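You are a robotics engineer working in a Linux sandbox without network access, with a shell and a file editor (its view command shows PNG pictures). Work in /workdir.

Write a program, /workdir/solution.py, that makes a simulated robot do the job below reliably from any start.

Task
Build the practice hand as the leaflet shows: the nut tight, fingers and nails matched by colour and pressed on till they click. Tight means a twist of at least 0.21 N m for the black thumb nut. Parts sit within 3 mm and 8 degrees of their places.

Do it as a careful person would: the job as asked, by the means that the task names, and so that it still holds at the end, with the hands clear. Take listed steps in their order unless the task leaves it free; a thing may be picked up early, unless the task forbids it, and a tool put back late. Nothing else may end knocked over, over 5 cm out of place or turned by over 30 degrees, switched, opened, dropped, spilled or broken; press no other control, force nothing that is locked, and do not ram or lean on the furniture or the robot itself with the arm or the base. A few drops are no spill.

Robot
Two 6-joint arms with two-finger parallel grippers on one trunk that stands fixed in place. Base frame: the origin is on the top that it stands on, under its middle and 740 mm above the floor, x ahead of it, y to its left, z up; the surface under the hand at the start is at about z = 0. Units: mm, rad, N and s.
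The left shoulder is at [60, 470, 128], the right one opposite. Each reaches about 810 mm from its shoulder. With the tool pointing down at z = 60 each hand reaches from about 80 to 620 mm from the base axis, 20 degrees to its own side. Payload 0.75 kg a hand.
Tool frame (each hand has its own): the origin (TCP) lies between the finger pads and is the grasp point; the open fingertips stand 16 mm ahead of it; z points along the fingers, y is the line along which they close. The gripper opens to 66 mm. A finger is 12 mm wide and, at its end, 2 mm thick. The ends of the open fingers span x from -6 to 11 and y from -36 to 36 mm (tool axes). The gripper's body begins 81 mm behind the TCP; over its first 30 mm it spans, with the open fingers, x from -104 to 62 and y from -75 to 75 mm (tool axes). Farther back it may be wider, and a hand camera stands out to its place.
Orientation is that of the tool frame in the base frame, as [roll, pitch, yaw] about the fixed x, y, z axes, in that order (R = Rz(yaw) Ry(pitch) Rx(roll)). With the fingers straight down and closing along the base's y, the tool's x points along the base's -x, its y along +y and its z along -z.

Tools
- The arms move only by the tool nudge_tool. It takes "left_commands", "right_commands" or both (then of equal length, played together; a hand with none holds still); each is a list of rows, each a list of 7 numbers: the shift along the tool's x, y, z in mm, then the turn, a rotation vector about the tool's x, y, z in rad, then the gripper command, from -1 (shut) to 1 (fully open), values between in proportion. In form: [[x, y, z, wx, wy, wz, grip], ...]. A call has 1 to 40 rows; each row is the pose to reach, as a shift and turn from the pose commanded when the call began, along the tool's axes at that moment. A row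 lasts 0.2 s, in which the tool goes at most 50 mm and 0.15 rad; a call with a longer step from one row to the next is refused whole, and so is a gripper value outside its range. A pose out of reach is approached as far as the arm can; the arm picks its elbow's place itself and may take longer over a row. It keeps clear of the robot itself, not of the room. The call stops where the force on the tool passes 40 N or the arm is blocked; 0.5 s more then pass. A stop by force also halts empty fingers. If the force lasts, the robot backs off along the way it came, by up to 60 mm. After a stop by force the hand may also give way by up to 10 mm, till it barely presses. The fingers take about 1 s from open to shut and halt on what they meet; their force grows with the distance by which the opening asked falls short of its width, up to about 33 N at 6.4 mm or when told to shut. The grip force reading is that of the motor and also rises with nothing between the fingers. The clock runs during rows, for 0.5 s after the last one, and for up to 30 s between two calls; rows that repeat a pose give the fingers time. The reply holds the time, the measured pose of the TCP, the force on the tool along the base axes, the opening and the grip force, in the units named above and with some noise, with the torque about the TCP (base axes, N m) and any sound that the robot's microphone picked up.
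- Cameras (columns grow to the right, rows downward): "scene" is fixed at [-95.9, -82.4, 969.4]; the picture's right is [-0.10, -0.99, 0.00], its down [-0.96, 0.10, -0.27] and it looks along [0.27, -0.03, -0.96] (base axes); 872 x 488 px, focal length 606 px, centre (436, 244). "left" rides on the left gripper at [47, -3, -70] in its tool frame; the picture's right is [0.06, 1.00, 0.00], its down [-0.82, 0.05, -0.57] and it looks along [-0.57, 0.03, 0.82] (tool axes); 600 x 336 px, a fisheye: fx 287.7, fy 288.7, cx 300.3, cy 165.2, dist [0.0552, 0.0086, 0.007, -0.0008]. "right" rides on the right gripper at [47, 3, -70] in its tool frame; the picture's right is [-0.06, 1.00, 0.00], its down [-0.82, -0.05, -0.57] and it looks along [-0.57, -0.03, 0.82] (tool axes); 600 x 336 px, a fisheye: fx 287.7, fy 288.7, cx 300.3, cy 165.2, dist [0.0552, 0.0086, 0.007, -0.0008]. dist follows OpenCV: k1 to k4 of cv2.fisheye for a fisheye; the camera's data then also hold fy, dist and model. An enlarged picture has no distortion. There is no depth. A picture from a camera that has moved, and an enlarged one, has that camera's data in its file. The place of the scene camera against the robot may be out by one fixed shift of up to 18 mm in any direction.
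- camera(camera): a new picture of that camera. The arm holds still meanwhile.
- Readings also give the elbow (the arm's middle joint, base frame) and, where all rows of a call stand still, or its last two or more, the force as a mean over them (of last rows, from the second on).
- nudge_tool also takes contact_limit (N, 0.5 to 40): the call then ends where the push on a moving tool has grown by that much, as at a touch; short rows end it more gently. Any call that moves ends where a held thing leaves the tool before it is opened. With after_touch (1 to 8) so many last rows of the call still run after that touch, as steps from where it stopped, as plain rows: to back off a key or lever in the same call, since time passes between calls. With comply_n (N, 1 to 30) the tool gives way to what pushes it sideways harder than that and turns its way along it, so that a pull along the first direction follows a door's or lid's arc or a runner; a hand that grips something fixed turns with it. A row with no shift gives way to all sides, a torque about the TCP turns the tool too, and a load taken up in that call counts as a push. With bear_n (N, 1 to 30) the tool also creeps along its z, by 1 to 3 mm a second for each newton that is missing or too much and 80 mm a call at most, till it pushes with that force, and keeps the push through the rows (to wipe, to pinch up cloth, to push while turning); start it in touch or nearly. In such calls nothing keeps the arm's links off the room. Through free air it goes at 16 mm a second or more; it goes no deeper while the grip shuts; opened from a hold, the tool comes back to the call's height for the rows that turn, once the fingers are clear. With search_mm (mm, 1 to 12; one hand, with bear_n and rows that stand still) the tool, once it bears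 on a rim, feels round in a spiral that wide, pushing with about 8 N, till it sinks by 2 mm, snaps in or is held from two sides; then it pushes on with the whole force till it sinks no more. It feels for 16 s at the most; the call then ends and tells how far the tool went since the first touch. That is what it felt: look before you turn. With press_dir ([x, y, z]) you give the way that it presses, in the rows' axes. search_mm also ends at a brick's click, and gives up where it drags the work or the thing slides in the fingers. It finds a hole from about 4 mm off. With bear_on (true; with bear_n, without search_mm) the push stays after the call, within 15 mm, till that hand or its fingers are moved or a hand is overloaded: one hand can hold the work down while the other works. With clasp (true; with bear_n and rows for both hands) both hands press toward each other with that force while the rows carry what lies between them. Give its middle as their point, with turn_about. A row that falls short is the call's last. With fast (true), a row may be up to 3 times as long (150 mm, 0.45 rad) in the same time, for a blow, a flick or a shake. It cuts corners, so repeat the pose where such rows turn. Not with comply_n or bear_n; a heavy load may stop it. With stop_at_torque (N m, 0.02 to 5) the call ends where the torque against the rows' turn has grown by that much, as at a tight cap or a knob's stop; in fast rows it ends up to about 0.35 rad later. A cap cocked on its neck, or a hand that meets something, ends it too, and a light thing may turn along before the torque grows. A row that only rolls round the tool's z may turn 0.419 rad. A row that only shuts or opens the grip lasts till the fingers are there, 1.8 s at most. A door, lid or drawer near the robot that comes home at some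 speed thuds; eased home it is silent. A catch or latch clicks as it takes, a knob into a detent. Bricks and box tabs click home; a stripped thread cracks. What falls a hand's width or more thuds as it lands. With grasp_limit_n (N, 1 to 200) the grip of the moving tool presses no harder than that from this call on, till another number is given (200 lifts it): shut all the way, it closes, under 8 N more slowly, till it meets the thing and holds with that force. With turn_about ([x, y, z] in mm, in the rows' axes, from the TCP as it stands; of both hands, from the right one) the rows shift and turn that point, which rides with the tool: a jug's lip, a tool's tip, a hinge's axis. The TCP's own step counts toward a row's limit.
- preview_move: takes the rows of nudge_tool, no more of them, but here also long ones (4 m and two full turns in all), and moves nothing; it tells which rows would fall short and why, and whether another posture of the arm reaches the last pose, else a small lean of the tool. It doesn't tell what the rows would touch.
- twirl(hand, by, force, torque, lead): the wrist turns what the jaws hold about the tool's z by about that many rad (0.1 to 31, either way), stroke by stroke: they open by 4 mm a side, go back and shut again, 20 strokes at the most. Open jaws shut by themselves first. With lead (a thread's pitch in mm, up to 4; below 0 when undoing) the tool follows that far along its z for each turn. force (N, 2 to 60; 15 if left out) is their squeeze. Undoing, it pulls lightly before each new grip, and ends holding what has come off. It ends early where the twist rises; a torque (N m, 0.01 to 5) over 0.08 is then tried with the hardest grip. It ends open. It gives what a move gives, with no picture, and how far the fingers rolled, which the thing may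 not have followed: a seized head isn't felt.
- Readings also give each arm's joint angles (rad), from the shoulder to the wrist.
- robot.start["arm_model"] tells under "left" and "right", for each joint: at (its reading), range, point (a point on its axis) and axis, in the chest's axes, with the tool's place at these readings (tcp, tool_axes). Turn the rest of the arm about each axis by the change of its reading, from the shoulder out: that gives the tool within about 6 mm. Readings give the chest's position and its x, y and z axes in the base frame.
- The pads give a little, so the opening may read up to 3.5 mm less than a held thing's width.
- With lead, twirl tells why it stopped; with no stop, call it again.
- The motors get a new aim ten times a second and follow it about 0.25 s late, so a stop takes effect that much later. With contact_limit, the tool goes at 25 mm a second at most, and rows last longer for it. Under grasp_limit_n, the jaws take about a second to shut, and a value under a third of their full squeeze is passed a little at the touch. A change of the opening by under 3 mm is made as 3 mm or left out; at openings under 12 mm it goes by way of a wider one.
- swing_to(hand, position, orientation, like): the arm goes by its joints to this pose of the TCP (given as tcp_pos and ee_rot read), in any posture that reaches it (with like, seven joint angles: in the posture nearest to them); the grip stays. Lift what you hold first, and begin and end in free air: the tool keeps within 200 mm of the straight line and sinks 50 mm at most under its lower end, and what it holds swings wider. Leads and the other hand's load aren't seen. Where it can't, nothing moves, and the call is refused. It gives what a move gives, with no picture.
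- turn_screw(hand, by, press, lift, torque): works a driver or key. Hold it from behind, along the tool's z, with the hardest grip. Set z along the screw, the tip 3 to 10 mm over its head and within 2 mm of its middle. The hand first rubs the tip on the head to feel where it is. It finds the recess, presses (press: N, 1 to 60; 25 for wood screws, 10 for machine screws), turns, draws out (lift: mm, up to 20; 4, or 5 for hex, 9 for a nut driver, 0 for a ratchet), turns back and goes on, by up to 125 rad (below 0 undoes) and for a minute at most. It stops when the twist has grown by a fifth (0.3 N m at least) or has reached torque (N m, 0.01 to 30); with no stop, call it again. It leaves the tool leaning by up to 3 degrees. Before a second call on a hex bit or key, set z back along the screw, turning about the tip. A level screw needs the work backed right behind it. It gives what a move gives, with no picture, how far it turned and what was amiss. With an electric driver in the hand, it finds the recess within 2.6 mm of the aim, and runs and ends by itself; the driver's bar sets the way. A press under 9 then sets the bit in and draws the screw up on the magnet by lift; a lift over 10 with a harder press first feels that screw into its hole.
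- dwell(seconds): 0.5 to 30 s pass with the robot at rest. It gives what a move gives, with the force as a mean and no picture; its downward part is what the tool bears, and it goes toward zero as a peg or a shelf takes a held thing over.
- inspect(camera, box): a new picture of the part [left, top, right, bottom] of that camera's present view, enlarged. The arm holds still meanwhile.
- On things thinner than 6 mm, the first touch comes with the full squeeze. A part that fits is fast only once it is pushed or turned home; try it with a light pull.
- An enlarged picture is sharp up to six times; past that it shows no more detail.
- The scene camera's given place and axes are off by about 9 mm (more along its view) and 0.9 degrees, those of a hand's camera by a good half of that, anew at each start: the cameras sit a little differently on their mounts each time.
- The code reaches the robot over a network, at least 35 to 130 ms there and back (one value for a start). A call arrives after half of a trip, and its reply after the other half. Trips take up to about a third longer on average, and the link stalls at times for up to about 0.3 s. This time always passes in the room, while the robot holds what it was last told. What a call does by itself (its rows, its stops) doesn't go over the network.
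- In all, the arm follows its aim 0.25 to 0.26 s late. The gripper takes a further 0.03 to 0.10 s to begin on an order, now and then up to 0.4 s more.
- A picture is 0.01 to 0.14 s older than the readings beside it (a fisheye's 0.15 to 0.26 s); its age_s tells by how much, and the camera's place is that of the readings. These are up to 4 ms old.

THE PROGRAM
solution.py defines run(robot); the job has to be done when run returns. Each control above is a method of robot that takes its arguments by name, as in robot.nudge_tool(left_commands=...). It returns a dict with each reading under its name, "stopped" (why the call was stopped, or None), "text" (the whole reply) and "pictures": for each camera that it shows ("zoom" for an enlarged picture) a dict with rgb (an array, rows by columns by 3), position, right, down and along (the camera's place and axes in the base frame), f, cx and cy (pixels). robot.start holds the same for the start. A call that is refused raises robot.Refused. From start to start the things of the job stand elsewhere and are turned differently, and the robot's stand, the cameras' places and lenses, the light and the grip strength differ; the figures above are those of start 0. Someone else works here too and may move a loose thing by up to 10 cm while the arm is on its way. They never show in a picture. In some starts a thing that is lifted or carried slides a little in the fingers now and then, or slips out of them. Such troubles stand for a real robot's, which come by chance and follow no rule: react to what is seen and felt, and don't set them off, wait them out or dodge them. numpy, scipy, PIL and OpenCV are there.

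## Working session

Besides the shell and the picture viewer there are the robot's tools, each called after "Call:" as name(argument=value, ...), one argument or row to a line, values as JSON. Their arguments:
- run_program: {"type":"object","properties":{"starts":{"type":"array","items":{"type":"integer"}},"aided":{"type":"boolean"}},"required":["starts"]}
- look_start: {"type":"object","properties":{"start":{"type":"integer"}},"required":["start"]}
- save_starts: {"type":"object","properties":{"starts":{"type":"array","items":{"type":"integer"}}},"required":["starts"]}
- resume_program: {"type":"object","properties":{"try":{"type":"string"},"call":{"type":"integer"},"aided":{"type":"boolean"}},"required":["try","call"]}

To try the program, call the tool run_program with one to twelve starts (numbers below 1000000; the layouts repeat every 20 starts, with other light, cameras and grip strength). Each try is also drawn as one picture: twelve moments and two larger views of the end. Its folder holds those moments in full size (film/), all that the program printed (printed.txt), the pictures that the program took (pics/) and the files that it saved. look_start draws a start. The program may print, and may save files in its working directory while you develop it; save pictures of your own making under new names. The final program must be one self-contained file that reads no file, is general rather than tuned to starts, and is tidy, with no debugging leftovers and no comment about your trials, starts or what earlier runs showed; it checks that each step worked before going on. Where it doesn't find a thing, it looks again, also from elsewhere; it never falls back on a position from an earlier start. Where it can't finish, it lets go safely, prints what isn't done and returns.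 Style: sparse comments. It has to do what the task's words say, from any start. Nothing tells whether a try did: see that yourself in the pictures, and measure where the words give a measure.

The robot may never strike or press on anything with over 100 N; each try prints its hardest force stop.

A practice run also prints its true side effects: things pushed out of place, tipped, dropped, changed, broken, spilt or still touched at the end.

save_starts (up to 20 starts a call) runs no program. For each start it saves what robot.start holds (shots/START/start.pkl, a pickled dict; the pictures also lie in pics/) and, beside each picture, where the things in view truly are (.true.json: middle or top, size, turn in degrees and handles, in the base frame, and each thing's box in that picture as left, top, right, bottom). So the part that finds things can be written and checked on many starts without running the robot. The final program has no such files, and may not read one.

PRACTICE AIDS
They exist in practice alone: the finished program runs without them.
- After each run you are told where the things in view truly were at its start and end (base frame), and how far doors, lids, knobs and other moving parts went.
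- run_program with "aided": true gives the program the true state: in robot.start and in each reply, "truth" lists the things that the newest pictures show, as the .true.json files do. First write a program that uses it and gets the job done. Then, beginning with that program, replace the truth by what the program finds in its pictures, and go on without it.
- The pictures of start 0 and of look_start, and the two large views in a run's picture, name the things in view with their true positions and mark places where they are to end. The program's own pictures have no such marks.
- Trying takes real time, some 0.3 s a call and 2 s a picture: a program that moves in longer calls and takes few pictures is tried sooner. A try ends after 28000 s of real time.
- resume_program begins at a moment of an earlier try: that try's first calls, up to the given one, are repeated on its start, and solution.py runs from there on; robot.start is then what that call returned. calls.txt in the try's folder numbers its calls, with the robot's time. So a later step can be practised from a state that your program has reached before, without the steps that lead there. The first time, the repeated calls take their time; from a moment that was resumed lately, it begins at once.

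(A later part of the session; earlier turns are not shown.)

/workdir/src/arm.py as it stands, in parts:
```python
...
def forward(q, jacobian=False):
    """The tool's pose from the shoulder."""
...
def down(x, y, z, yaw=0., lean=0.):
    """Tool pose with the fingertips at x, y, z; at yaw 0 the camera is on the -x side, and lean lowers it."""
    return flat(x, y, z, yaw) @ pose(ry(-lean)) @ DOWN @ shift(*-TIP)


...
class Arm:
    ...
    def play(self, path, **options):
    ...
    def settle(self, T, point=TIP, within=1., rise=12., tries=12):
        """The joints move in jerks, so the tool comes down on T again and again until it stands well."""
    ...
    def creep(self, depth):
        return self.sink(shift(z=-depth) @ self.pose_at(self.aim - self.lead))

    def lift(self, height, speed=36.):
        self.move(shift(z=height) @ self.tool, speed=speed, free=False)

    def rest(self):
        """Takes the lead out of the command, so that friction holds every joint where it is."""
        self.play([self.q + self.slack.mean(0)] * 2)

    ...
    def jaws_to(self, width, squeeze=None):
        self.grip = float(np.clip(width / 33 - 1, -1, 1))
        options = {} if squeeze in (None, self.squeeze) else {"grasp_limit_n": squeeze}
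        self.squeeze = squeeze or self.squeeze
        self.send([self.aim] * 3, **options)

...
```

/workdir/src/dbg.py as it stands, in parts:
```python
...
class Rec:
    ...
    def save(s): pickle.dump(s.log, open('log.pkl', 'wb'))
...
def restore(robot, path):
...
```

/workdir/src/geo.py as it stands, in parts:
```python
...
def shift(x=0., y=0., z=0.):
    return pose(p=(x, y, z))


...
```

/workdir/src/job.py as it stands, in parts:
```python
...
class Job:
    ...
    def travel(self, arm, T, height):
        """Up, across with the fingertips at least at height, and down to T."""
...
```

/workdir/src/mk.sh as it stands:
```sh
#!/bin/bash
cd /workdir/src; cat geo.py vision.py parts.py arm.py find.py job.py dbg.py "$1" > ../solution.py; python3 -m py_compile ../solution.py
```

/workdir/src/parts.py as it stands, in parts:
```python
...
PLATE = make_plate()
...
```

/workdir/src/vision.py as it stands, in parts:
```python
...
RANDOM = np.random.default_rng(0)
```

Call:
resume_program(
  try="031_start9",
  call=391,
)

```text
start 9: the program crashed; ended at 1493 s after 510 calls; force stops 3, the hardest at 45 N; side effects: ph thumb is still touched; ph nail blue is still touched; picture: runs/039_start9/film.png
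truly, at the start (base frame, mm): black trainer plate middle [231.0, -41.0, 44.0], turned -90.0 degrees; pink wrist block middle [110.0, 251.0, 18.0], turned -155.0 degrees; practice palm middle [275.0, 179.0, 19.0], turned -90.0 degrees; wrist washer middle [233.0, 94.0, 17.0], turned -90.0 degrees; black thumb nut middle [163.0, 93.0, 16.0], turned -90.0 degrees; practice thumb middle [287.0, -198.0, 16.0], turned 58.0 degrees; index finger middle [131.0, -207.0, 16.0], turned 24.0 degrees; middle finger middle [340.0, -211.0, 16.0], turned 8.0 degrees; ring finger middle [183.0, -209.0, 16.0], turned -8.0 degrees; little finger middle [235.0, -200.0, 16.0], turned -24.0 degrees; blue false nail middle [185.0, -304.0, 22.0], turned 58.0 degrees; green false nail middle [339.0, -302.0, 22.0], turned 24.0 degrees; yellow false nail middle [235.0, -302.0, 22.0], turned 8.0 degrees; orange false nail middle [288.0, -301.0, 22.0], turned -8.0 degrees; pink false nail middle [133.0, -304.0, 22.0], turned -24.0 degrees; teal face towel middle [375.0, 419.0, 22.0], its own corners [[468.0, 492.0, 5.0], [379.0, 391.0, 3.0], [439.0, 387.0, 14.0], [277.0, 532.0, 3.0]], 24% lying open
truly, at the end (base frame, mm): black trainer plate middle [226.0, -39.0, 44.0], turned -88.0 degrees; pink wrist block middle [293.0, -38.0, 28.0], turned 91.0 degrees; practice palm middle [260.0, -30.0, 49.0], turned -89.0 degrees; wrist washer middle [311.0, -37.0, 61.0], turned -90.0 degrees; black thumb nut middle [311.0, -37.0, 69.0], turned 65.0 degrees; practice thumb middle [253.0, 27.0, 50.0], turned -89.0 degrees; index finger middle [179.0, 7.0, 50.0], turned -89.0 degrees; middle finger middle [339.0, -208.0, 16.0], turned 8.0 degrees; ring finger middle [182.0, -206.0, 16.0], turned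 -8.0 degrees; little finger middle [235.0, -197.0, 16.0], turned -24.0 degrees; blue false nail middle [237.0, 49.0, 59.0], turned -89.0 degrees; green false nail middle [147.0, 22.0, 54.0], turned -89.0 degrees; yellow false nail middle [235.0, -300.0, 22.0], turned 8.0 degrees; pink false nail middle [132.0, -301.0, 22.0], turned -24.0 degrees; hand parts board middle [234.0, -39.0, 11.0], turned -90.0 degrees; teal face towel middle [375.0, 419.0, 22.0], its own corners [[468.0, 492.0, 5.0], [379.0, 391.0, 3.0], [439.0, 387.0, 14.0], [277.0, 532.0, 3.0]], 24% lying open
Traceback (most recent call last):
  File "solution.py", line 1543, in run
    try: globals().get('test', _run)(robot)
         ~~~~~~~~~~~~~~~~~~~~~~~~~~~^^^^^^^
  File "solution.py", line 1548, in test
    job.build()
    ~~~~~~~~~^^
  File "solution.py", line 1517, in g
    try: r = f(*a, **k)
             ~^^^^^^^^^
  File "solution.py", line 1015, in build
    self.put_on(self.right if part.colour else self.left, part)
    ~~~~~~~~~~~^^^^^^^^^^^^^^^^^^^^^^^^^^^^^^^^^^^^^^^^^^^^^^^^
  File "solution.py", line 1517, in g
    try: r = f(*a, **k)
             ~^^^^^^^^^
  File "solution.py", line 1271, in put_on
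    self.insert(arm, part, self.home(part, turn))
    ~~~~~~~~~~~^^^^^^^^^^^^^^^^^^^^^^^^^^^^^^^^^^
  File "solution.py", line 1517, in g
    try: r = f(*a, **k)
             ~^^^^^^^^^
  File "solution.py", line 1314, in insert
    raise Trouble(f"the {part.name} would not go on")
<run_path>.Trouble: the blue nail would not go on
```

```bash
cd /workdir/runs/039_start9; grep -v "asm\|settle\|sink" notes.txt | cut -c1-150 | awk '!/ov.*nail 0.[89]/' | head -90
```

```text
== green_nail call 391 cpu 0
  ov1 search green nail floor 19 (array([ 343.58, -286.67,   24.49]), -88.8, 0.2, 0.99, False)
  descend [1.14 0.08]
picked green nail width 14.0 tip in part [6.02 0.05 1.16] tilt 11.4 camera x 0.98
  ov6 green finger 0.72 d [0.04 0.05 0.01 0.02 0.01 0.08] dot 24/24 slot 13/13 edge 58/95
  lower [-0.78  0.28  5.37] [ 2.42  4.2  17.83]
  lower [-0.03  0.13  5.23] [ 2.23  4.44 14.18]
  lower [-0.44 -0.05  5.81] [ 2.78  4.77 11.94]
  lower [0.56 0.74 5.21] [ 2.53  7.45 15.4 ]
  lower [0.73 0.48 5.98] [ 4.36  8.2  14.64]
  lower [-0.24 -0.41  5.5 ] [0.18 0.32 9.98]
  lower [ 0.22 -0.16  4.88] [ 1.8   3.1  13.31]
  lower [-0.02  0.2   5.43] [ 2.83  2.83 17.35]
  lower [0.08 0.28 6.09] [ 3.53  6.15 15.89]
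  lower [0.2  0.42 4.82] [ 2.18  2.37 12.43]
  lower [-0.01 -0.16  5.96] [ 2.74  2.67 15.81]
  lower [-0.32  0.2   3.95] [ 1.04  0.1  13.7 ]
offset green nail [-0.17 -0.02  2.88  0.23 -0.13 -0.36] clicked False
pressed green nail False place z 55.2
offset green nail [ 0.82 -0.65  0.36 -0.16  4.38  1.63] clicked False
STOP 212 nudge_tool stopped in row 2 (right hand): the force on the tool passed its limit at 45 N (the readings are from after the
pressed green nail False place z 55.2
offset green nail [ 0.66 -0.76 -0.39  0.35  3.89  1.58] clicked False
STOP 228 nudge_tool stopped in row 3 (right hand): the force on the tool passed its limit at 45 N (the readings are from after the
pressed green nail False place z 55.2
offset green nail [ 0.45 -0.61  0.81 -0.05  2.27  0.91] clicked False
  ov63 search green nail floor 58 (array([151.77,  31.59,  58.69]), 157.1, 0.3, 0.92, False)
  descend [0.92 0.12]
picked green nail width 14.0 tip in part [ 5.86 -0.    2.6 ] tilt 14.3 camera x 0.97
  ov68 green finger 0.72 d [ 0.04 -0.04 -0.04  0.02 -0.04 -0.28] dot 24/24 edge 52/82
  lower [-0.87  0.38  5.7 ] [ 0.67  0.21 13.1 ]
  lower [-0.41  0.34  3.75] [ 1.79  4.54 14.58]
offset green nail [ 0.49  0.18  2.15 -0.3   0.57 -0.08] clicked False
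pressed green nail False place z 55.0
offset green nail [ 0.59 -0.38  1.13  0.69  2.43  0.44] clicked False
STOP 312 nudge_tool stopped in row 2 (right hand): the force on the tool passed its limit at 44 N (the readings are from after the
pressed green nail False place z 55.0
offset green nail [ 0.73  0.32  1.14 -0.86  0.82 -0.46] clicked False
  # 327 nudge_tool heard: snap
pressed green nail True place z 55.0
offset green nail [ 0.54  0.06  0.6  -0.42 -1.98 -0.03] clicked True
== blue_nail call 724 cpu 71
  ov85 search blue nail floor 23 (array([ 187.14, -288.87,   23.78]), -88.8, 0.2, 0.99, False)
  descend [ 0.4  -0.16]
picked blue nail width 14.0 tip in part [5.64 0.06 0.43] tilt 10.4 camera x 0.98
  ov90 blue finger 0.67 d [ 0.1  -0.51 -0.09 -0.03 -0.16 -0.17] dot 24/24 slot 11/11 edge 37/72
  lower [-0.62  0.43  4.71] [ 2.72  7.2  16.47]
  lower [-0.01  0.29  5.75] [-0.35 -0.22 11.41]
  lower [-0.04  0.02  5.1 ] [ 2.35  5.91 12.62]
  lower [0.17 0.61 4.31] [ 3.53  8.09 14.34]
  lower [0.36 0.36 5.  ] [ 2.15  1.11 15.16]
  lower [-0.3  -0.48  4.31] [ 1.55 -1.32 16.87]
  lower [-0.51  0.55  4.37] [ 3.68  4.57 16.06]
  lower [ 0.15 -0.33  4.92] [ 0.84 -0.96 15.11]
  lower [0.93 0.06 4.84] [ 4.23  4.5  15.19]
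  lower [ 0.72 -0.15  5.19] [ 1.66  0.23 11.65]
  lower [-0.41 -0.62  5.1 ] [ 2.52  1.54 14.78]
  lower [-0.42  0.04  4.9 ] [-0.08 -1.74 11.94]
EXC insert Trouble('the blue nail would not go on') call 510 tips [array([306.85, 420.57, 235.52]), array([234.31,  58.5 ,  58.88])]
EXC build Trouble('the blue nail would not go on') call 510 tips [array([306.85, 420.57, 235.52]), array([234.31,  58.5 ,  58.88])]
```

```bash
cd /workdir/runs/039_start9; grep -v "asm" notes.txt | cut -c1-110 | sed -n '3,50p'; echo ...; grep -v "asm\|settle" notes.txt | cut -c1-100 | awk '/3.95/{f=1} f{print; n++} n>75{exit}'
```

```text
  ov2 green nail 0.99 d [-0.25  0.45  0.68  0.   -0.21  0.08] edge 90/91
  settle True 2 [0.47 0.18] [ 0.12 -0.03 -0.  ] [[-1, -26, -11, -3, -4, -2], [3, -4, 3, 4, 6, 5]]
    sink [ 343.26 -285.65   25.63] [0.7 2.2 4.3] 29.5
    sink [ 343.25 -286.04   24.63] [0.2 0.5 3.6] 29.5
  descend [1.14 0.08]
  ov3 green nail 0.95 d [-0.34 -0.05  1.    0.15 -0.77 -0.75] edge 60/63
picked green nail width 14.0 tip in part [6.02 0.05 1.16] tilt 11.4 camera x 0.98
  ov4 green nail 0.94 d [-0.01 -0.04  0.11 -0.19 -0.32  0.35] edge 59/63
  ov6 green finger 0.72 d [0.04 0.05 0.01 0.02 0.01 0.08] dot 24/24 slot 13/13 edge 58/95
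  ov7 green nail 0.92 d [ 0.03  0.01  0.08 -0.11 -0.14 -0.08] edge 58/63
  settle True 2 [0.61 0.61] [-0.04  0.13 -0.1 ] [[-2, -25, -16, -2, 0, -4], [2, -3, -4, 6, 8, 3]]
  ov9 green nail 0.94 d [-0.01 -0.   -0.04 -0.04  0.05  0.01] edge 59/63
  settle True 3 [ 0.4  -0.05] [-0.1  -0.03 -0.01] [[-2, -27, -14, -3, -3, -3], [2, -7, -1, 4, 7, 4]]
    sink [151.39  29.1   60.59] [ 1.72  3.98 11.68] 14.0
    sink [151.48  29.14  60.41] [ 2.42  4.2  17.83] 14.0
  lower [-0.78  0.28  5.37] [ 2.42  4.2  17.83]
  ov11 green nail 0.94 d [ 0.01  0.01  0.13 -0.14  0.22 -0.07] edge 59/63
  settle True 1 [0.5  0.55] [-0.09 -0.1   0.06] [[-2, -28, -13, -2, -5, -4], [2, -8, 1, 5, 5, 3]]
  ov13 green nail 0.92 d [-0.02  0.01 -0.11 -0.01  0.01  0.01] edge 58/63
  settle True 2 [ 0.43 -0.76] [-0.13  0.08  0.02] [[-3, -29, -14, -3, -2, -4], [1, -10, -1, 5, 6, 3]]
    sink [152.5   28.71  60.54] [ 1.8   4.75 11.9 ] 14.0
    sink [152.39  28.81  60.24] [ 2.23  4.44 14.18] 14.0
  lower [-0.03  0.13  5.23] [ 2.23  4.44 14.18]
  ov15 green nail 0.92 d [-0.    0.01  0.13 -0.09  0.57 -0.06] edge 58/63
  settle True 1 [0.94 1.15] [ 0.32 -0.04 -0.05] [[-2, -29, -17, -3, 0, -3], [2, -8, -3, 4, 9, 4]]
  ov17 green nail 0.92 d [-0.01 -0.02 -0.04  0.04  0.11  0.06] edge 58/63
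  settle True 2 [0.26 1.78] [ 0.12 -0.   -0.03] [[-2, -28, -16, -3, -1, -2], [3, -7, -2, 3, 8, 4]]
    sink [151.76  29.03  62.13] [1.42 1.38 6.94] 14.0
    sink [151.37  29.14  60.64] [ 2.78  4.77 11.94] 14.0
  lower [-0.44 -0.05  5.81] [ 2.78  4.77 11.94]
  ov19 green nail 0.90 d [-0.    0.03 -0.09 -0.   -0.05 -0.02] edge 57/63
  settle True 1 [ 0.28 -0.82] [-0.07  0.01 -0.12] [[-2, -28, -17, -3, -1, -3], [3, -7, -2, 3, 7, 4]]
  ov21 green nail 0.92 d [-0.   -0.01  0.01 -0.05  0.02  0.04] edge 58/63
  settle True 4 [0.25 0.26] [-0.04  0.11 -0.28] [[-2, -28, -16, -3, -3, -3], [3, -8, -1, 4, 6, 4]]
    sink [154.1   28.96  61.67] [ 2.06  5.44 12.97] 14.0
    sink [153.58  29.44  60.51] [ 2.53  7.45 15.4 ] 14.0
  lower [0.56 0.74 5.21] [ 2.53  7.45 15.4 ]
  ov23 green nail 0.90 d [-0.04  0.    0.81  0.02  4.43 -0.17] edge 57/63
  settle True 1 [0.82 0.57] [ 0.21 -0.37  0.12] [[-3, -28, -16, -2, -1, -4], [2, -7, -1, 6, 7, 3]]
  ov25 green nail 0.92 d [-0.06  0.01 -0.28  0.03  0.52  0.04] edge 57/62
  settle True 3 [0.38 1.13] [-0.21  0.    0.  ] [[-1, -28, -16, -2, -3, -1], [3, -8, -1, 5, 6, 5]]
    sink [153.    28.54  61.11] [ 3.24  6.03 12.05] 14.0
    sink [152.53  29.03  60.55] [ 4.36  8.2  14.64] 14.0
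  lower [0.73 0.48 5.98] [ 4.36  8.2  14.64]
  ov27 green nail 0.92 d [-0.09 -0.02  0.29  0.06  2.2  -0.28] edge 58/63
  settle True 1 [ 0.3  -0.39] [0.1  0.06 0.01] [[-1, -28, -17, -3, -2, 0], [3, -8, -3, 4, 7, 6]]
  ov29 green nail 0.90 d [-0.03  0.   -0.19  0.01  0.37  0.02] edge 57/63
  settle True 2 [0.31 0.5 ] [-0.07 -0.04 -0.12] [[-2, -27, -17, -2, -2, -1], [3, -7, -2, 5, 7, 5]]
...
  lower [-0.32  0.2   3.95] [ 1.04  0.1  13.7 ]
  ov56 green nail 0.97 d [-0.17 -0.07  2.89  0.23 -0.13 -0.36] edge 87/90
offset green nail [-0.17 -0.02  2.88  0.23 -0.13 -0.36] clicked False
    sink [153.58  29.24  67.93] [1.1 1.8 8.2] 4.0
    sink [152.3   31.19  67.39] [ 2.4  4.8 16.2] 4.7
    sink [153.03  31.82  67.66] [ 2.9  3.7 20.5] 5.0
    sink [153.07  32.02  67.59] [ 3.   2.6 23.8] 5.0
    sink [153.16  32.28  67.53] [ 1.6  0.4 28.1] 5.8
    sink [153.22  32.35  67.54] [ 4.   2.1 28.9] 5.4
    sink [153.22  32.49  67.47] [ 1.5 -5.2 30.6] 5.8
    sink [153.33  32.54  67.2 ] [ 4.3 -0.3 34.9] 6.1
pressed green nail False place z 55.2
  ov58 green nail 0.93 d [ 1.02 -0.46 -0.11 -0.16  4.38  1.63] edge 83/89
offset green nail [ 0.82 -0.65  0.36 -0.16  4.38  1.63] clicked False
    sink [153.7   29.31  67.7 ] [0.6 1.3 8.5] 4.3
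    sink [153.89  29.72  67.49] [ 4.2  4.6 18.1] 4.7
    sink [154.04  30.03  67.43] [ 3.7  1.  21.3] 5.0
    sink [154.17  30.52  67.48] [ 3.2 -0.7 25. ] 5.4
    sink [154.42  30.94  67.53] [ 4.2 -3.9 30.5] 6.1
    sink [154.53  31.19  67.46] [ 3.8 -5.1 34.2] 6.5
    sink [154.83  31.23  67.38] [ 2.4 -6.2 36.3] 6.5
    sink [154.95  31.36  67.29] [ 4.1 -7.9 38. ] 6.8
STOP 212 nudge_tool stopped in row 2 (right hand): the force on the tool passed its limit at 45 N (t
    sink [155.    32.36  67.43] [-0.3 -3.   1.2] 11.5
pressed green nail False place z 55.2
  ov60 green nail 0.94 d [ 0.83 -0.6  -0.8   0.35  3.89  1.58] edge 85/90
offset green nail [ 0.66 -0.76 -0.39  0.35  3.89  1.58] clicked False
    sink [153.54  28.92  67.3 ] [1.5 3.1 7.7] 3.2
    sink [153.56  29.15  66.98] [ 4.6  4.9 16.4] 3.2
    sink [153.69  29.42  66.91] [ 3.3  1.4 19.5] 3.6
    sink [154.02  30.    66.75] [ 3.9 -2.7 25.1] 4.3
    sink [154.18  30.36  66.73] [ 4.2 -1.7 29.9] 4.7
    sink [154.3   30.6   66.74] [ 4.1 -5.9 33.8] 5.4
    sink [154.38  31.22  66.97] [ 2.  -8.9 37.8] 6.1
STOP 228 nudge_tool stopped in row 3 (right hand): the force on the tool passed its limit at 45 N (t
    sink [154.07  30.99  66.26] [-0.5 -2.7  4.3] 8.6
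pressed green nail False place z 55.2
  ov62 green nail 0.95 d [ 0.56 -0.51  0.57 -0.05  2.27  0.91] edge 86/91
offset green nail [ 0.45 -0.61  0.81 -0.05  2.27  0.91] clicked False
  ov63 search green nail floor 58 (array([151.77,  31.59,  58.69]), 157.1, 0.3, 0.92, False)
  ov64 green nail 0.91 d [ 0.25 -0.21  0.84  0.03  0.54  0.08] edge 82/90
    sink [152.28  32.42  60.86] [1.4 3.3 5.3] 30.2
    sink [152.1   32.14  58.96] [1.  3.  4.3] 30.2
  descend [0.92 0.12]
  ov65 green nail 0.92 d [-0.21  0.01 -0.38  0.7   2.15 -0.77] edge 59/64
picked green nail width 14.0 tip in part [ 5.86 -0.    2.6 ] tilt 14.3 camera x 0.97
  ov66 green nail 0.94 d [-0.01 -0.06 -0.62 -0.09 -3.88  0.03] edge 61/65
  ov68 green finger 0.72 d [ 0.04 -0.04 -0.04  0.02 -0.04 -0.28] dot 24/24 edge 52/82
  ov69 green nail 0.94 d [ 0.04 -0.04  0.16  0.09 -0.33  0.07] edge 61/65
  ov71 green nail 0.95 d [ 0.02  0.01  0.06  0.19 -0.04  0.06] edge 62/65
    sink [144.92  27.68  62.97] [0.94 2.54 9.03] 14.0
    sink [144.72  27.53  62.49] [ 0.67  0.21 13.1 ] 14.0
  lower [-0.87  0.38  5.7 ] [ 0.67  0.21 13.1 ]
  ov73 green nail 0.95 d [-0.01 -0.03  0.03  0.19  0.07 -0.04] edge 62/65
  ov75 green nail 0.94 d [-0.01 -0.01 -0.05 -0.02 -0.03 -0.01] edge 61/65
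    sink [145.58  27.46  63.27] [1.38 0.   8.11] 14.0
    sink [145.29  27.5   61.68] [ 1.73  2.93 14.05] 14.0
    sink [145.09  27.53  60.6 ] [ 1.79  4.54 14.58] 14.0
  lower [-0.41  0.34  3.75] [ 1.79  4.54 14.58]
  ov78 green nail 0.98 d [ 0.51  0.19  2.09 -0.3   0.57 -0.08] edge 88/90
offset green nail [ 0.49  0.18  2.15 -0.3   0.57 -0.08] clicked False
    sink [146.09  28.12  65.84] [ 2.8  7.8 10.9] 4.0
    sink [146.02  28.54  65.79] [ 3.4  9.2 16.5] 4.3
    sink [146.29  28.88  65.62] [ 2.3  6.1 19.9] 4.3
    sink [146.43  29.23  65.58] [ 2.2  4.2 23.7] 4.7
    sink [146.54  29.46  65.59] [ 1.4 -4.3 27.8] 5.0
    sink [146.54  30.03  65.62] [ 2.2 -0.1 32.5] 5.4
    sink [146.76  30.26  65.63] [ 1.9 -1.8 33.1] 5.8
pressed green nail False place z 55.0
  ov80 green nail 0.97 d [ 0.71 -0.36  0.87  0.69  2.43  0.44] edge 87/90
offset green nail [ 0.59 -0.38  1.13  0.69  2.43  0.44] clicked False
    sink [146.44  27.77  65.64] [ 3.   5.2 13.8] 4.3
    sink [146.56  27.96  65.68] [ 3.4  3.8 18.3] 4.7
    sink [146.62  28.19  65.72] [ 1.8  1.8 21.6] 5.0
    sink [146.69  28.48  65.68] [ 1.1 -6.9 25.2] 5.4
    sink [146.82  29.11  65.55] [ 2.6 -4.9 33. ] 6.1
```

```bash
cd /workdir/src; grep -B9 -A3 "heard: snap" ../runs/039_start9/notes.txt | cut -c1-90; grep -h "lower" ../runs/03[123]_start9/notes.txt | cut -c1-70 | head -40; cat > t_tip.py <<'E'
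def test(robot):
    job = restore(robot, '/workdir/runs/031_start9/st_green.pkl'); arm = job.right
    arm.jaws_to(0); arm.lift(50)
    T = down(-40, -72, 18, np.pi / 2, 0)
    job.travel(arm, job.at[PLATE] @ shift(z=12) @ T, 110)
    arm.settle(job.at[PLATE] @ shift(z=6) @ T); D = []
    def rec():
        J = forward(arm.q, True); J[:3] /= 1000
        D.append(np.r_[arm.aim - arm.q, J.T @ np.r_[arm.force, arm.torque], arm.tip, arm.force])
    for k in range(7):
        arm.creep(3); arm.play([arm.aim] * 3); rec()
    a0 = arm.aim
    for k in range(24):
        arm.play([a0 + RANDOM.uniform(-1, 1, 6) * [.01, .02, .015, .04, .04, .04]] * 4); rec()
    D = np.array(D); np.save('D.npy', D)
    for j in range(6):
        c = np.polyfit(D[:, j], D[:, 6 + j], 1); print(j, c, np.std(D[:, 6 + j] - np.polyval(c, D[:, j])).round(3), c[1] / -c[0] * 1000, arm.slack[:, j] * 1000)
    arm.rest(); arm.lift(30)
E
./mk.sh t_tip.py
```

```text
pressed green nail False place z 55.0
  ov81 asm 0.73 d [ 0.02  0.57 -0.01 -0.07  0.03 -0.09] edge 272/346 post 20/32 top 2/10 s
  ov82 green nail 0.95 d [ 0.77  0.31  1.05 -0.86  0.82 -0.46] edge 86/91
offset green nail [ 0.73  0.32  1.14 -0.86  0.82 -0.46] clicked False
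  settle True 3 [ 0.26 -0.33] [-0.11  0.07 -0.07] [[-1, -39, -13, -1, -8, -6], [4, -9, 1, 
    sink [146.11  28.7   64.58] [ 3.8  7.4 11.5] 4.0
    sink [146.34  29.33  64.54] [ 2.2  7.2 16.5] 4.3
    sink [146.5   29.57  64.69] [ 3.2  5.1 19.8] 4.3
    sink [146.74  30.18  64.74] [ 3.6  1.2 23.9] 4.3
  # 327 nudge_tool heard: snap
    sink [147.2   30.06  63.25] [ 2.5 -2.  25.8] 5.0
pressed green nail True place z 55.0
  ov83 asm 0.71 d [-0.13  0.32 -0.12  0.   -0.   -0.02] edge 261/344 post 15/25 top 3/10 s
   lower [-0.34 -0.02  9.28] [-0.5  0.   4. ] 0
   lower [0.01 0.59 1.58] [ 1.19  4.46 11.55] 0
   lower [0.05 0.63 1.38] [ 2.96  5.96 19.86] 0
   lower [-0.04  0.63 12.66] [0.5 2.8 4.2] 0
   lower [0.07 0.9  5.26] [-0.09  3.78  6.42] 0
   lower [0.03 0.57 1.56] [ 1.13  6.73 14.1 ] 0
   lower [-0.03  0.71  1.48] [ 0.9   5.89 17.67] 0
   lower [ 0.28 -0.36 10.1 ] [0.8 2.1 5.1] 0
   lower [0.58 0.15 5.33] [ 0.97  4.83 16.33] 0
   lower [0.5  0.37 5.15] [-0.06  0.96 20.13] 0
   lower [0.57 0.48 5.08] [-0.82 -0.96 23.83] 1
   lower [-0.28 -0.1   9.07] [1.4 3.1 4.3] 0
   lower [-0.6   0.13  3.29] [-0.67 -0.89 12.82] 0
   lower [-0.56  0.21  3.01] [-1.6  -2.6  22.16] 0
   lower [ 0.24 -0.05  9.68] [0.9 1.7 4.9] 0
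   lower [-0.24  0.19  1.98] [ 0.58  3.69 14.78] 0
   lower [-0.24  0.35  1.73] [-1.71 -1.73 22.64] 0
   lower [-0.11 -0.4   9.2 ] [0.8 1.7 4.4] 0
   lower [0.32 0.63 2.76] [ 2.18  6.28 14.23] 0
   lower [0.35 0.72 2.58] [ 0.16  1.   20.01] 0
   lower [-0.02 -0.52 10.45] [0.5 4.  4.6] 0
   lower [0.64 0.67 0.85] [0.47 2.05 5.3 ] 0
   lower [-0.07 -0.02  9.44] [0.6 2.9 4.6] 0
   lower [-0.28  1.01  1.74] [-0.63  0.26 13.13] 0
   lower [ 0.49  0.05 11.88] [1.5 7.5 4. ] 0
   lower [0.64 1.21 7.58] [0.96 3.62 5.09] 0
   lower [0.76 1.16 5.67] [ 5.02 15.92 13.9 ] 0
   lower [0.4  1.68 4.96] [ 5.18 17.05 14.68] 0
   lower [0.36 1.93 3.75] [ 5.06 17.42 16.35] 1
   lower [0.15 0.4  9.24] [-1.1 -2.9  0.4] 0
   lower [0.8  0.92 5.15] [1.32 4.02 4.4 ] 0
   lower [0.72 0.49 2.54] [ 4.25 11.3  13.74] 0
   lower [0.74 0.54 2.54] [ 3.98 10.79 15.28] 0
```

Call:
resume_program(
  try="031_start9",
  call=391,
)

```text
start 9: the program ran to its end; ended at 830 s after 45 calls; force stops 2, the hardest at 43 N; side effects: none; picture: runs/040_start9/film.png
truly, at the start (base frame, mm): black trainer plate middle [231.0, -41.0, 44.0], turned -90.0 degrees; pink wrist block middle [110.0, 251.0, 18.0], turned -155.0 degrees; practice palm middle [275.0, 179.0, 19.0], turned -90.0 degrees; wrist washer middle [233.0, 94.0, 17.0], turned -90.0 degrees; black thumb nut middle [163.0, 93.0, 16.0], turned -90.0 degrees; practice thumb middle [287.0, -198.0, 16.0], turned 58.0 degrees; index finger middle [131.0, -207.0, 16.0], turned 24.0 degrees; middle finger middle [340.0, -211.0, 16.0], turned 8.0 degrees; ring finger middle [183.0, -209.0, 16.0], turned -8.0 degrees; little finger middle [235.0, -200.0, 16.0], turned -24.0 degrees; blue false nail middle [185.0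, -304.0, 22.0], turned 58.0 degrees; green false nail middle [339.0, -302.0, 22.0], turned 24.0 degrees; yellow false nail middle [235.0, -302.0, 22.0], turned 8.0 degrees; orange false nail middle [288.0, -301.0, 22.0], turned -8.0 degrees; pink false nail middle [133.0, -304.0, 22.0], turned -24.0 degrees; teal face towel middle [375.0, 419.0, 22.0], its own corners [[468.0, 492.0, 5.0], [379.0, 391.0, 3.0], [439.0, 387.0, 14.0], [277.0, 532.0, 3.0]], 24% lying open
truly, at the end (base frame, mm): black trainer plate middle [232.0, -41.0, 44.0], turned -90.0 degrees; pink wrist block middle [299.0, -41.0, 28.0], turned 90.0 degrees; practice palm middle [266.0, -32.0, 49.0], turned -90.0 degrees; wrist washer middle [317.0, -40.0, 61.0], turned -91.0 degrees; black thumb nut middle [316.0, -40.0, 69.0], turned 63.0 degrees; practice thumb middle [260.0, 25.0, 50.0], turned -90.0 degrees; index finger middle [185.0, 6.0, 50.0], turned -90.0 degrees; middle finger middle [340.0, -210.0, 16.0], turned 8.0 degrees; ring finger middle [183.0, -208.0, 16.0], turned -8.0 degrees; little finger middle [235.0, -199.0, 16.0], turned -24.0 degrees; blue false nail middle [185.0, -303.0, 22.0], turned 58.0 degrees; yellow false nail middle [236.0, -301.0, 22.0], turned 8.0 degrees; orange false nail middle [289.0, -301.0, 22.0], turned -8.0 degrees; pink false nail middle [133.0, -303.0, 22.0], turned -24.0 degrees; hand parts board middle [234.0, -41.0, 11.0], turned -90.0 degrees; leaflet middle [496.0, -76.0, 133.0], turned -91.0 degrees
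0 [-159.58   -0.05] 0.419 -0.3413183622724695 [-1.54  3.21]
1 [-27.89  -9.44] 3.398 -338.48584020377854 [-26.35  -4.76]
2 [-265.83   -3.54] 2.704 -13.299337205025076 [-10.77   3.93]
3 [-52.23   0.  ] 0.173 0.05786189634284108 [-1.43  5.07]
4 [-72.44   0.01] 1.25 0.06935012241418184 [-6.89  3.76]
5 [-4.82  0.02] 0.077 3.8549505582759274 [-1.85  4.48]
```

```bash
cd /workdir/src; wc -l *.py; cat mk.sh final.sh; cat parts.py
```

```text
   239 arm.py
   107 dbg.py
   136 find.py
   115 geo.py
   474 job.py
   343 job_old.py
     2 lib.py
   149 parts.py
    30 t_all.py
    28 t_blk.py
    10 t_cal.py
    11 t_fin.py
    19 t_id.py
    17 t_id2.py
    26 t_id3.py
     4 t_nail.py
     1 t_none.py
    10 t_nut.py
    13 t_nut2.py
    28 t_palm.py
     9 t_palm2.py
    18 t_peg.py
    18 t_tip.py
   324 vision.py
  2131 total
#!/bin/bash
cd /workdir/src; cat geo.py vision.py parts.py arm.py find.py job.py dbg.py "$1" > ../solution.py; python3 -m py_compile ../solution.py
#!/bin/bash
cd /workdir/src; cat geo.py vision.py parts.py arm.py find.py job.py > ../solution.py; python3 -m py_compile ../solution.py
# ---------------------------------------------------------------- the parts (mm, each in its own frame)

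DARK, LIGHT, SKIN, NONE = (1 / 3,) * 3, (-1 / 3,) * 3, (-.6, 0, .6), (0, 0, 0)
TONES = {"blue": (.6, 0, -.6), "green": (.5, -.7, .2), "yellow": (0, -.7, .7), "orange": (-.6, 0, .6),
         "pink": (-.5, 1, -.5)}
HUES = dict(zip(TONES, (208, 105, 60, 22, 330)))
PEGS = {c: flat(x, y, 0, a * DEG) for c, (x, y, a) in zip(TONES, (
    (-47.1, 48, 122), (-106.5, 35.35, 156), (-113.25, 12.1, 172), (-113.25, -12.1, 188), (-106.5, -35.35, 204)))}
SLOT_AT = dict(zip(TONES, (38, 54, 63, 57, 40)))
FINGER_WIDTH = dict(zip(TONES, (18.3, 16.7, 16.7, 16.3, 15.1)))
POSTS = ((-86, 20, 37.7), (-86, -20, 37.7), (-66.7, 79.4, 41.7), (-154.9, 56.9, 41.7), (-174.5, 20.8, 41.7),
         (-168.6, -19.85, 41.7), (-142.1, -51.2, 41.7))
PIN, BOARD_TOP, PLATE_TOP, WASHER_RAIL, NAIL_STAND = -37, 8, 18, 16, 22
STUD_TOP, NUT_SEAT, THREAD, PITCH = 80, 62, 7.5, 1.25


class Part:
    """features: what is fitted; probes, marks: what is searched for; keys: features that must match;
    period: the turn after which it looks the same; width: where it is gripped;
    home: its place in its parent's frame; rise: how far over that it first meets stud, peg or slot."""

    def __init__(self, name, features, probes, marks, keys, period=360, width=0, parent=None, home=None, rise=0, colour=None):
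        self.name, self.features, self.probes, self.marks = name, features, np.vstack(probes), marks
        self.keys, self.period, self.width, self.opening = keys, period * DEG, width, min(width + 14, 66)
        self.parent, self.home, self.rise, self.colour = parent, home, rise, colour
        V = np.vstack([f.verts for f in features])
        self.hull = V[ConvexHull(V).vertices]
        self.middle = (V.min(0) + V.max(0)) / 2
        self.size = np.linalg.norm(V - self.middle, axis=1).max()

    def match(self, result):
        return np.prod([result.share(*key.split()) for key in self.keys]) ** (1 / len(self.keys))


def hole(x, z, r, tone=DARK, blend=0.):
    return Feature("hole", ring(x, 0, z, r), tone, False, 1, blend=blend, bore=r)


def make_plate():
    edge = rect(-84.5, 0, 17.6, 235, 190, 19.8)
    F = [Feature("edge", prism(edge, BOARD_TOP), DARK, step=4, sigma=.15)]
    for x, y, z in POSTS:
        F += [Feature("post", prism(ring(x, y, z - .5, 4.5, 20), 16), DARK, step=2, sigma=.15,
                      keep=lambda P, z=z: (P[:, 2] > 19) & (P[:, 2] < z - 2)),
              Feature("top", ring(x, y, z, 3.5, 20), LIGHT, False, 2, .2)]
    for x, top, dark, r in ((0, STUD_TOP, 52, 3), (PIN, 61, 48, 2.4)):
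        F += [Feature("post", prism(ring(x, 0, top - 1, 4, 20), 16), DARK, step=2, sigma=.15,
                      keep=lambda P, z=dark: (P[:, 2] > 19) & (P[:, 2] < z)),
              Feature("stud" if x == 0 else "pin", ring(x, 0, top, r), LIGHT, False, .6)]
    return Part("plate", F, [probes(rect(-84.5, 0, 14, 235, 190, 20), gap, DARK, 36) for gap in (5, 14)], [],
                ["edge", "post top"])


def make_block():
    pink = TONES["pink"]
    F = [Feature("edge", prism(rect(0, 0, 19.9, 73.8, 45.8), .1), pink, step=2)]
    F += [hole(x, 20, 4.6) for x in (-18.5, 18.5)]
    P = [probes(rect(0, 0, 13, 74, 46), 6, pink, 24, 2)] + [probes(ring(x, 0, 20, 4.6), 2.5, DARK, 6) for x in (-18.5, 18.5)]
    return Part("pink block", F, P, [((18.5, 0, 20), 4.6, DARK), ((0, 0, 16), 29, pink)], ["edge", "hole"],
                180, 46, PLATE, shift(PIN / 2, 0, PLATE_TOP), 62)


def make_palm():
    back = [section(x, w, 0, h, .12, y) for x, y, w, h in
            ((-10, 0, 55, 22), (-55, -2.3, 73.4, 17.5), (-90, -.3, 80.4, 16.9), (-98, 0, 67, 16.8), (-103.3, 0, 23.6, 16.5))]
    wrist = [section(20.7, 35, 3.3, 18.7, .12), section(15.7, 48.3, 0, 22, .12), section(-12, 50.4, 0, 22, .12)]
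    F = [hole(0, 22, 4.55), hole(PIN, 22, 4.55),
         Feature("edge", np.vstack(wrist), SKIN, step=2, sigma=.4, keep=lambda P: P[:, 0] > -3),
         Feature("edge", np.vstack(back), SKIN, step=3, sigma=.4,
                 keep=lambda P: (P[:, 0] < -57) | ((P[:, 1] < 0) & (P[:, 0] < -14))),
         Feature("ball", prism(np.array([[-50, 30, 0], [-31, 44, 0], [-8, 25, 0], [-30, 10, 0]]), 18))]
    P = [probes(ring(x, 0, 22, 4.5), 2.5, DARK, 6, 1.5) for x in (0, PIN)]
    for c, T in PEGS.items():
        peg = np.vstack([rect(0, 0, 10.7, 6.4, 3.5, .2, 2), prism(rect(0, 0, 10.2, 7.4, 4.5, .6, 2), 3.7)])
        F += [Feature("peg", peg, TONES[c], step=.8, keep=lambda P: P[:, 2] > 4.7).moved(T),
              Feature("tab", prism(rect(-.2, 0, 3.7, 24, 12.6, .8, 2), 0), SKIN, sigma=.2, keep=lambda P: P[:, 0] > 0).moved(T)]
        P.append(probes(apply(T, rect(0, 0, 8, 8, 6)), 2.5, TONES[c], 6))
    return Part("palm", F, P, [((x, 0, 22), 4.5, DARK) for x in (0, PIN)], ["hole", "peg"],
                360, 50, PLATE, shift(z=38), 42)


def make_washer():
    F = [Feature("edge", prism(ring(0, 0, 2, 11, 36), 0), NONE, step=1.2, blend=1),
         hole(0, 2, 4.3, NONE, 1)]
    P = [probes(ring(0, 0, 2, 11), 2, LIGHT, 12), probes(ring(0, 0, 2, 4.3), 2, DARK, 8)]
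    return Part("washer", F, P, [((0, 0, 2), 11, LIGHT), ((0, 0, 2), 4.3, DARK)], ["edge", "hole"],
                0, 22, PLATE, shift(z=60), 20)


def make_nut():
    F = [Feature("edge", prism(ring(0, 0, 15, 15, 12), 5), np.multiply(DARK, .5), blend=.6),
         Feature("face", ring(0, 0, 15, 15, 12), NONE, False, 2, blend=1),
         hole(0, 15, 4.3, np.multiply(DARK, .5), .8), Feature("hub", prism(ring(0, 0, 5, 8, 12), 0))]
    P = [probes(ring(0, 0, 10.5, 15.3), 5, DARK, 16, 2), probes(ring(0, 0, 15, 4.3), 2, DARK, 8)]
    return Part("thumb nut", F, P, [((0, 0, 10.5), 15.3, DARK)], ["edge", "hole"],
                30, 29, PLATE, shift(z=NUT_SEAT + THREAD), STUD_TOP - NUT_SEAT - THREAD)


def make_finger(c):
    s, w = SLOT_AT[c], FINGER_WIDTH[c]
    body = [section(x, k * w, z0, z1, .66) for x, k, z0, z1 in
            ((-8.6, .75, 2.1, 14.8), (-6.1, 1, 0, 16.6), (s / 2, 1.02, 0, 16.3), (s - 10, .95, 0, 14.3))]
    tip = [section(s + x, k * w, z0, z1, .66) for x, k, z0, z1 in
           ((-12, .95, 0, 12), (4, .94, 0, 12), (8.5, .83, .7, 11.3), (11.7, .43, 3.5, 9.2))]
    F = [Feature("dot", ring(0, 0, 16.8, 3.95), np.multiply(TONES[c], .7), False, 1, blend=.4),
         Feature("slot", rect(s, 0, 12, 8.58, 4.55), DARK, False, 1, blend=.3),
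         Feature("edge", np.vstack(body), SKIN, sigma=.3, keep=lambda P: P[:, 0] < s - 12),
         Feature("edge", np.vstack(tip), SKIN, sigma=.3, keep=lambda P: P[:, 0] > s - 6)]
    P = [probes(ring(0, 0, 16.8, 4), 2, TONES[c], 8), probes(rect(s, 0, 12, 8.4, 4.4), 2, DARK, 8),
         probes(rect(s / 2 + 1.5, 0, 9, s + 21, w + 1, 6), 3.5, SKIN, 16)]
    return Part(c + " finger", F, P, [((0, 0, 16.8), 4, TONES[c]), ((s, 0, 12), 3.2, DARK)], ["dot", "slot"],
                360, w, PALM, shift(z=4) @ PEGS[c], 6.7, c)


def make_nail(finger):
    c, V, a = finger.colour, [], np.linspace(0, np.pi, 15)
    for x in (0, .15, .5, 1, 1.7, 2.5, 3.7, 5, 6.5, 8, 10, 12, 14, 17, 29.4):
        wide, high = ((1 - (1 - min(x / r, 1)) ** e + 1e-4) ** (1 / e) for r, e in ((17, 2.36), (20, 3.3)))
        y = (8 - .015 * max(x - 13, 0)) * wide * np.sign(np.cos(a)) * np.abs(np.cos(a)) ** .75
        z = 5.6 * high * np.abs(np.sin(a)) ** 1.6
        V.append(np.c_[x - 9.3 + .23 * z * (x > 29), y, z])
    V = np.vstack(V)
    rim = V[ConvexHull(V[:, :2]).vertices] * [1, 1, 0] + [0, 0, 2]
    return Part(c + " nail", [Feature("edge", V, np.multiply(TONES[c], .6), step=1, blend=.5)],
                [probes(rim, gap, TONES[c], 20) for gap in (1.5, 3)], [((6, 0, 2), 12, TONES[c])], ["edge"],
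                360, 15.8, finger, shift(SLOT_AT[c], 0, 12), 6, c)


def jaws(width, tone=DARK):
    """The gripper as its own camera sees it, in the tool's frame."""
    tip = [[x, y, 16] for x in (-2.7, 8.35) for y in (0, 1.56)]
    end = [[x, y, -14] for x in (-13.5, 13.32) for y in (3.06, 15.13)]
    wedge = tip + [np.multiply(b, 2) - a for a, b in zip(tip, end)]
    root = [[x, y, z] for x in (-28, 26) for y in (7, 44) for z in (-30, -80)]
    F = [Feature("rail", prism(rect(-42, 0, -76, 124, 200), -110))]
    for side in (-1, 1):
        a, b, c = ((np.array(V, float) + [0, width / 2 - .1, 0]) * [1, side, 1] for V in (tip + end, wedge, root))
        F += [Feature("jaw%d" % side, a, tone, step=.7, keep=lambda P: P[:, 2] > -8)] if tone else \
            [Feature("jaw", b), Feature("jaw", c)]
    return F


PLATE = make_plate()
BLOCK, PALM, WASHER, NUT = make_block(), make_palm(), make_washer(), make_nut()
FINGERS = [make_finger(c) for c in TONES]
NAILS = [make_nail(f) for f in FINGERS]
ORDER = [BLOCK, PALM, WASHER, NUT] + FINGERS + NAILS
```

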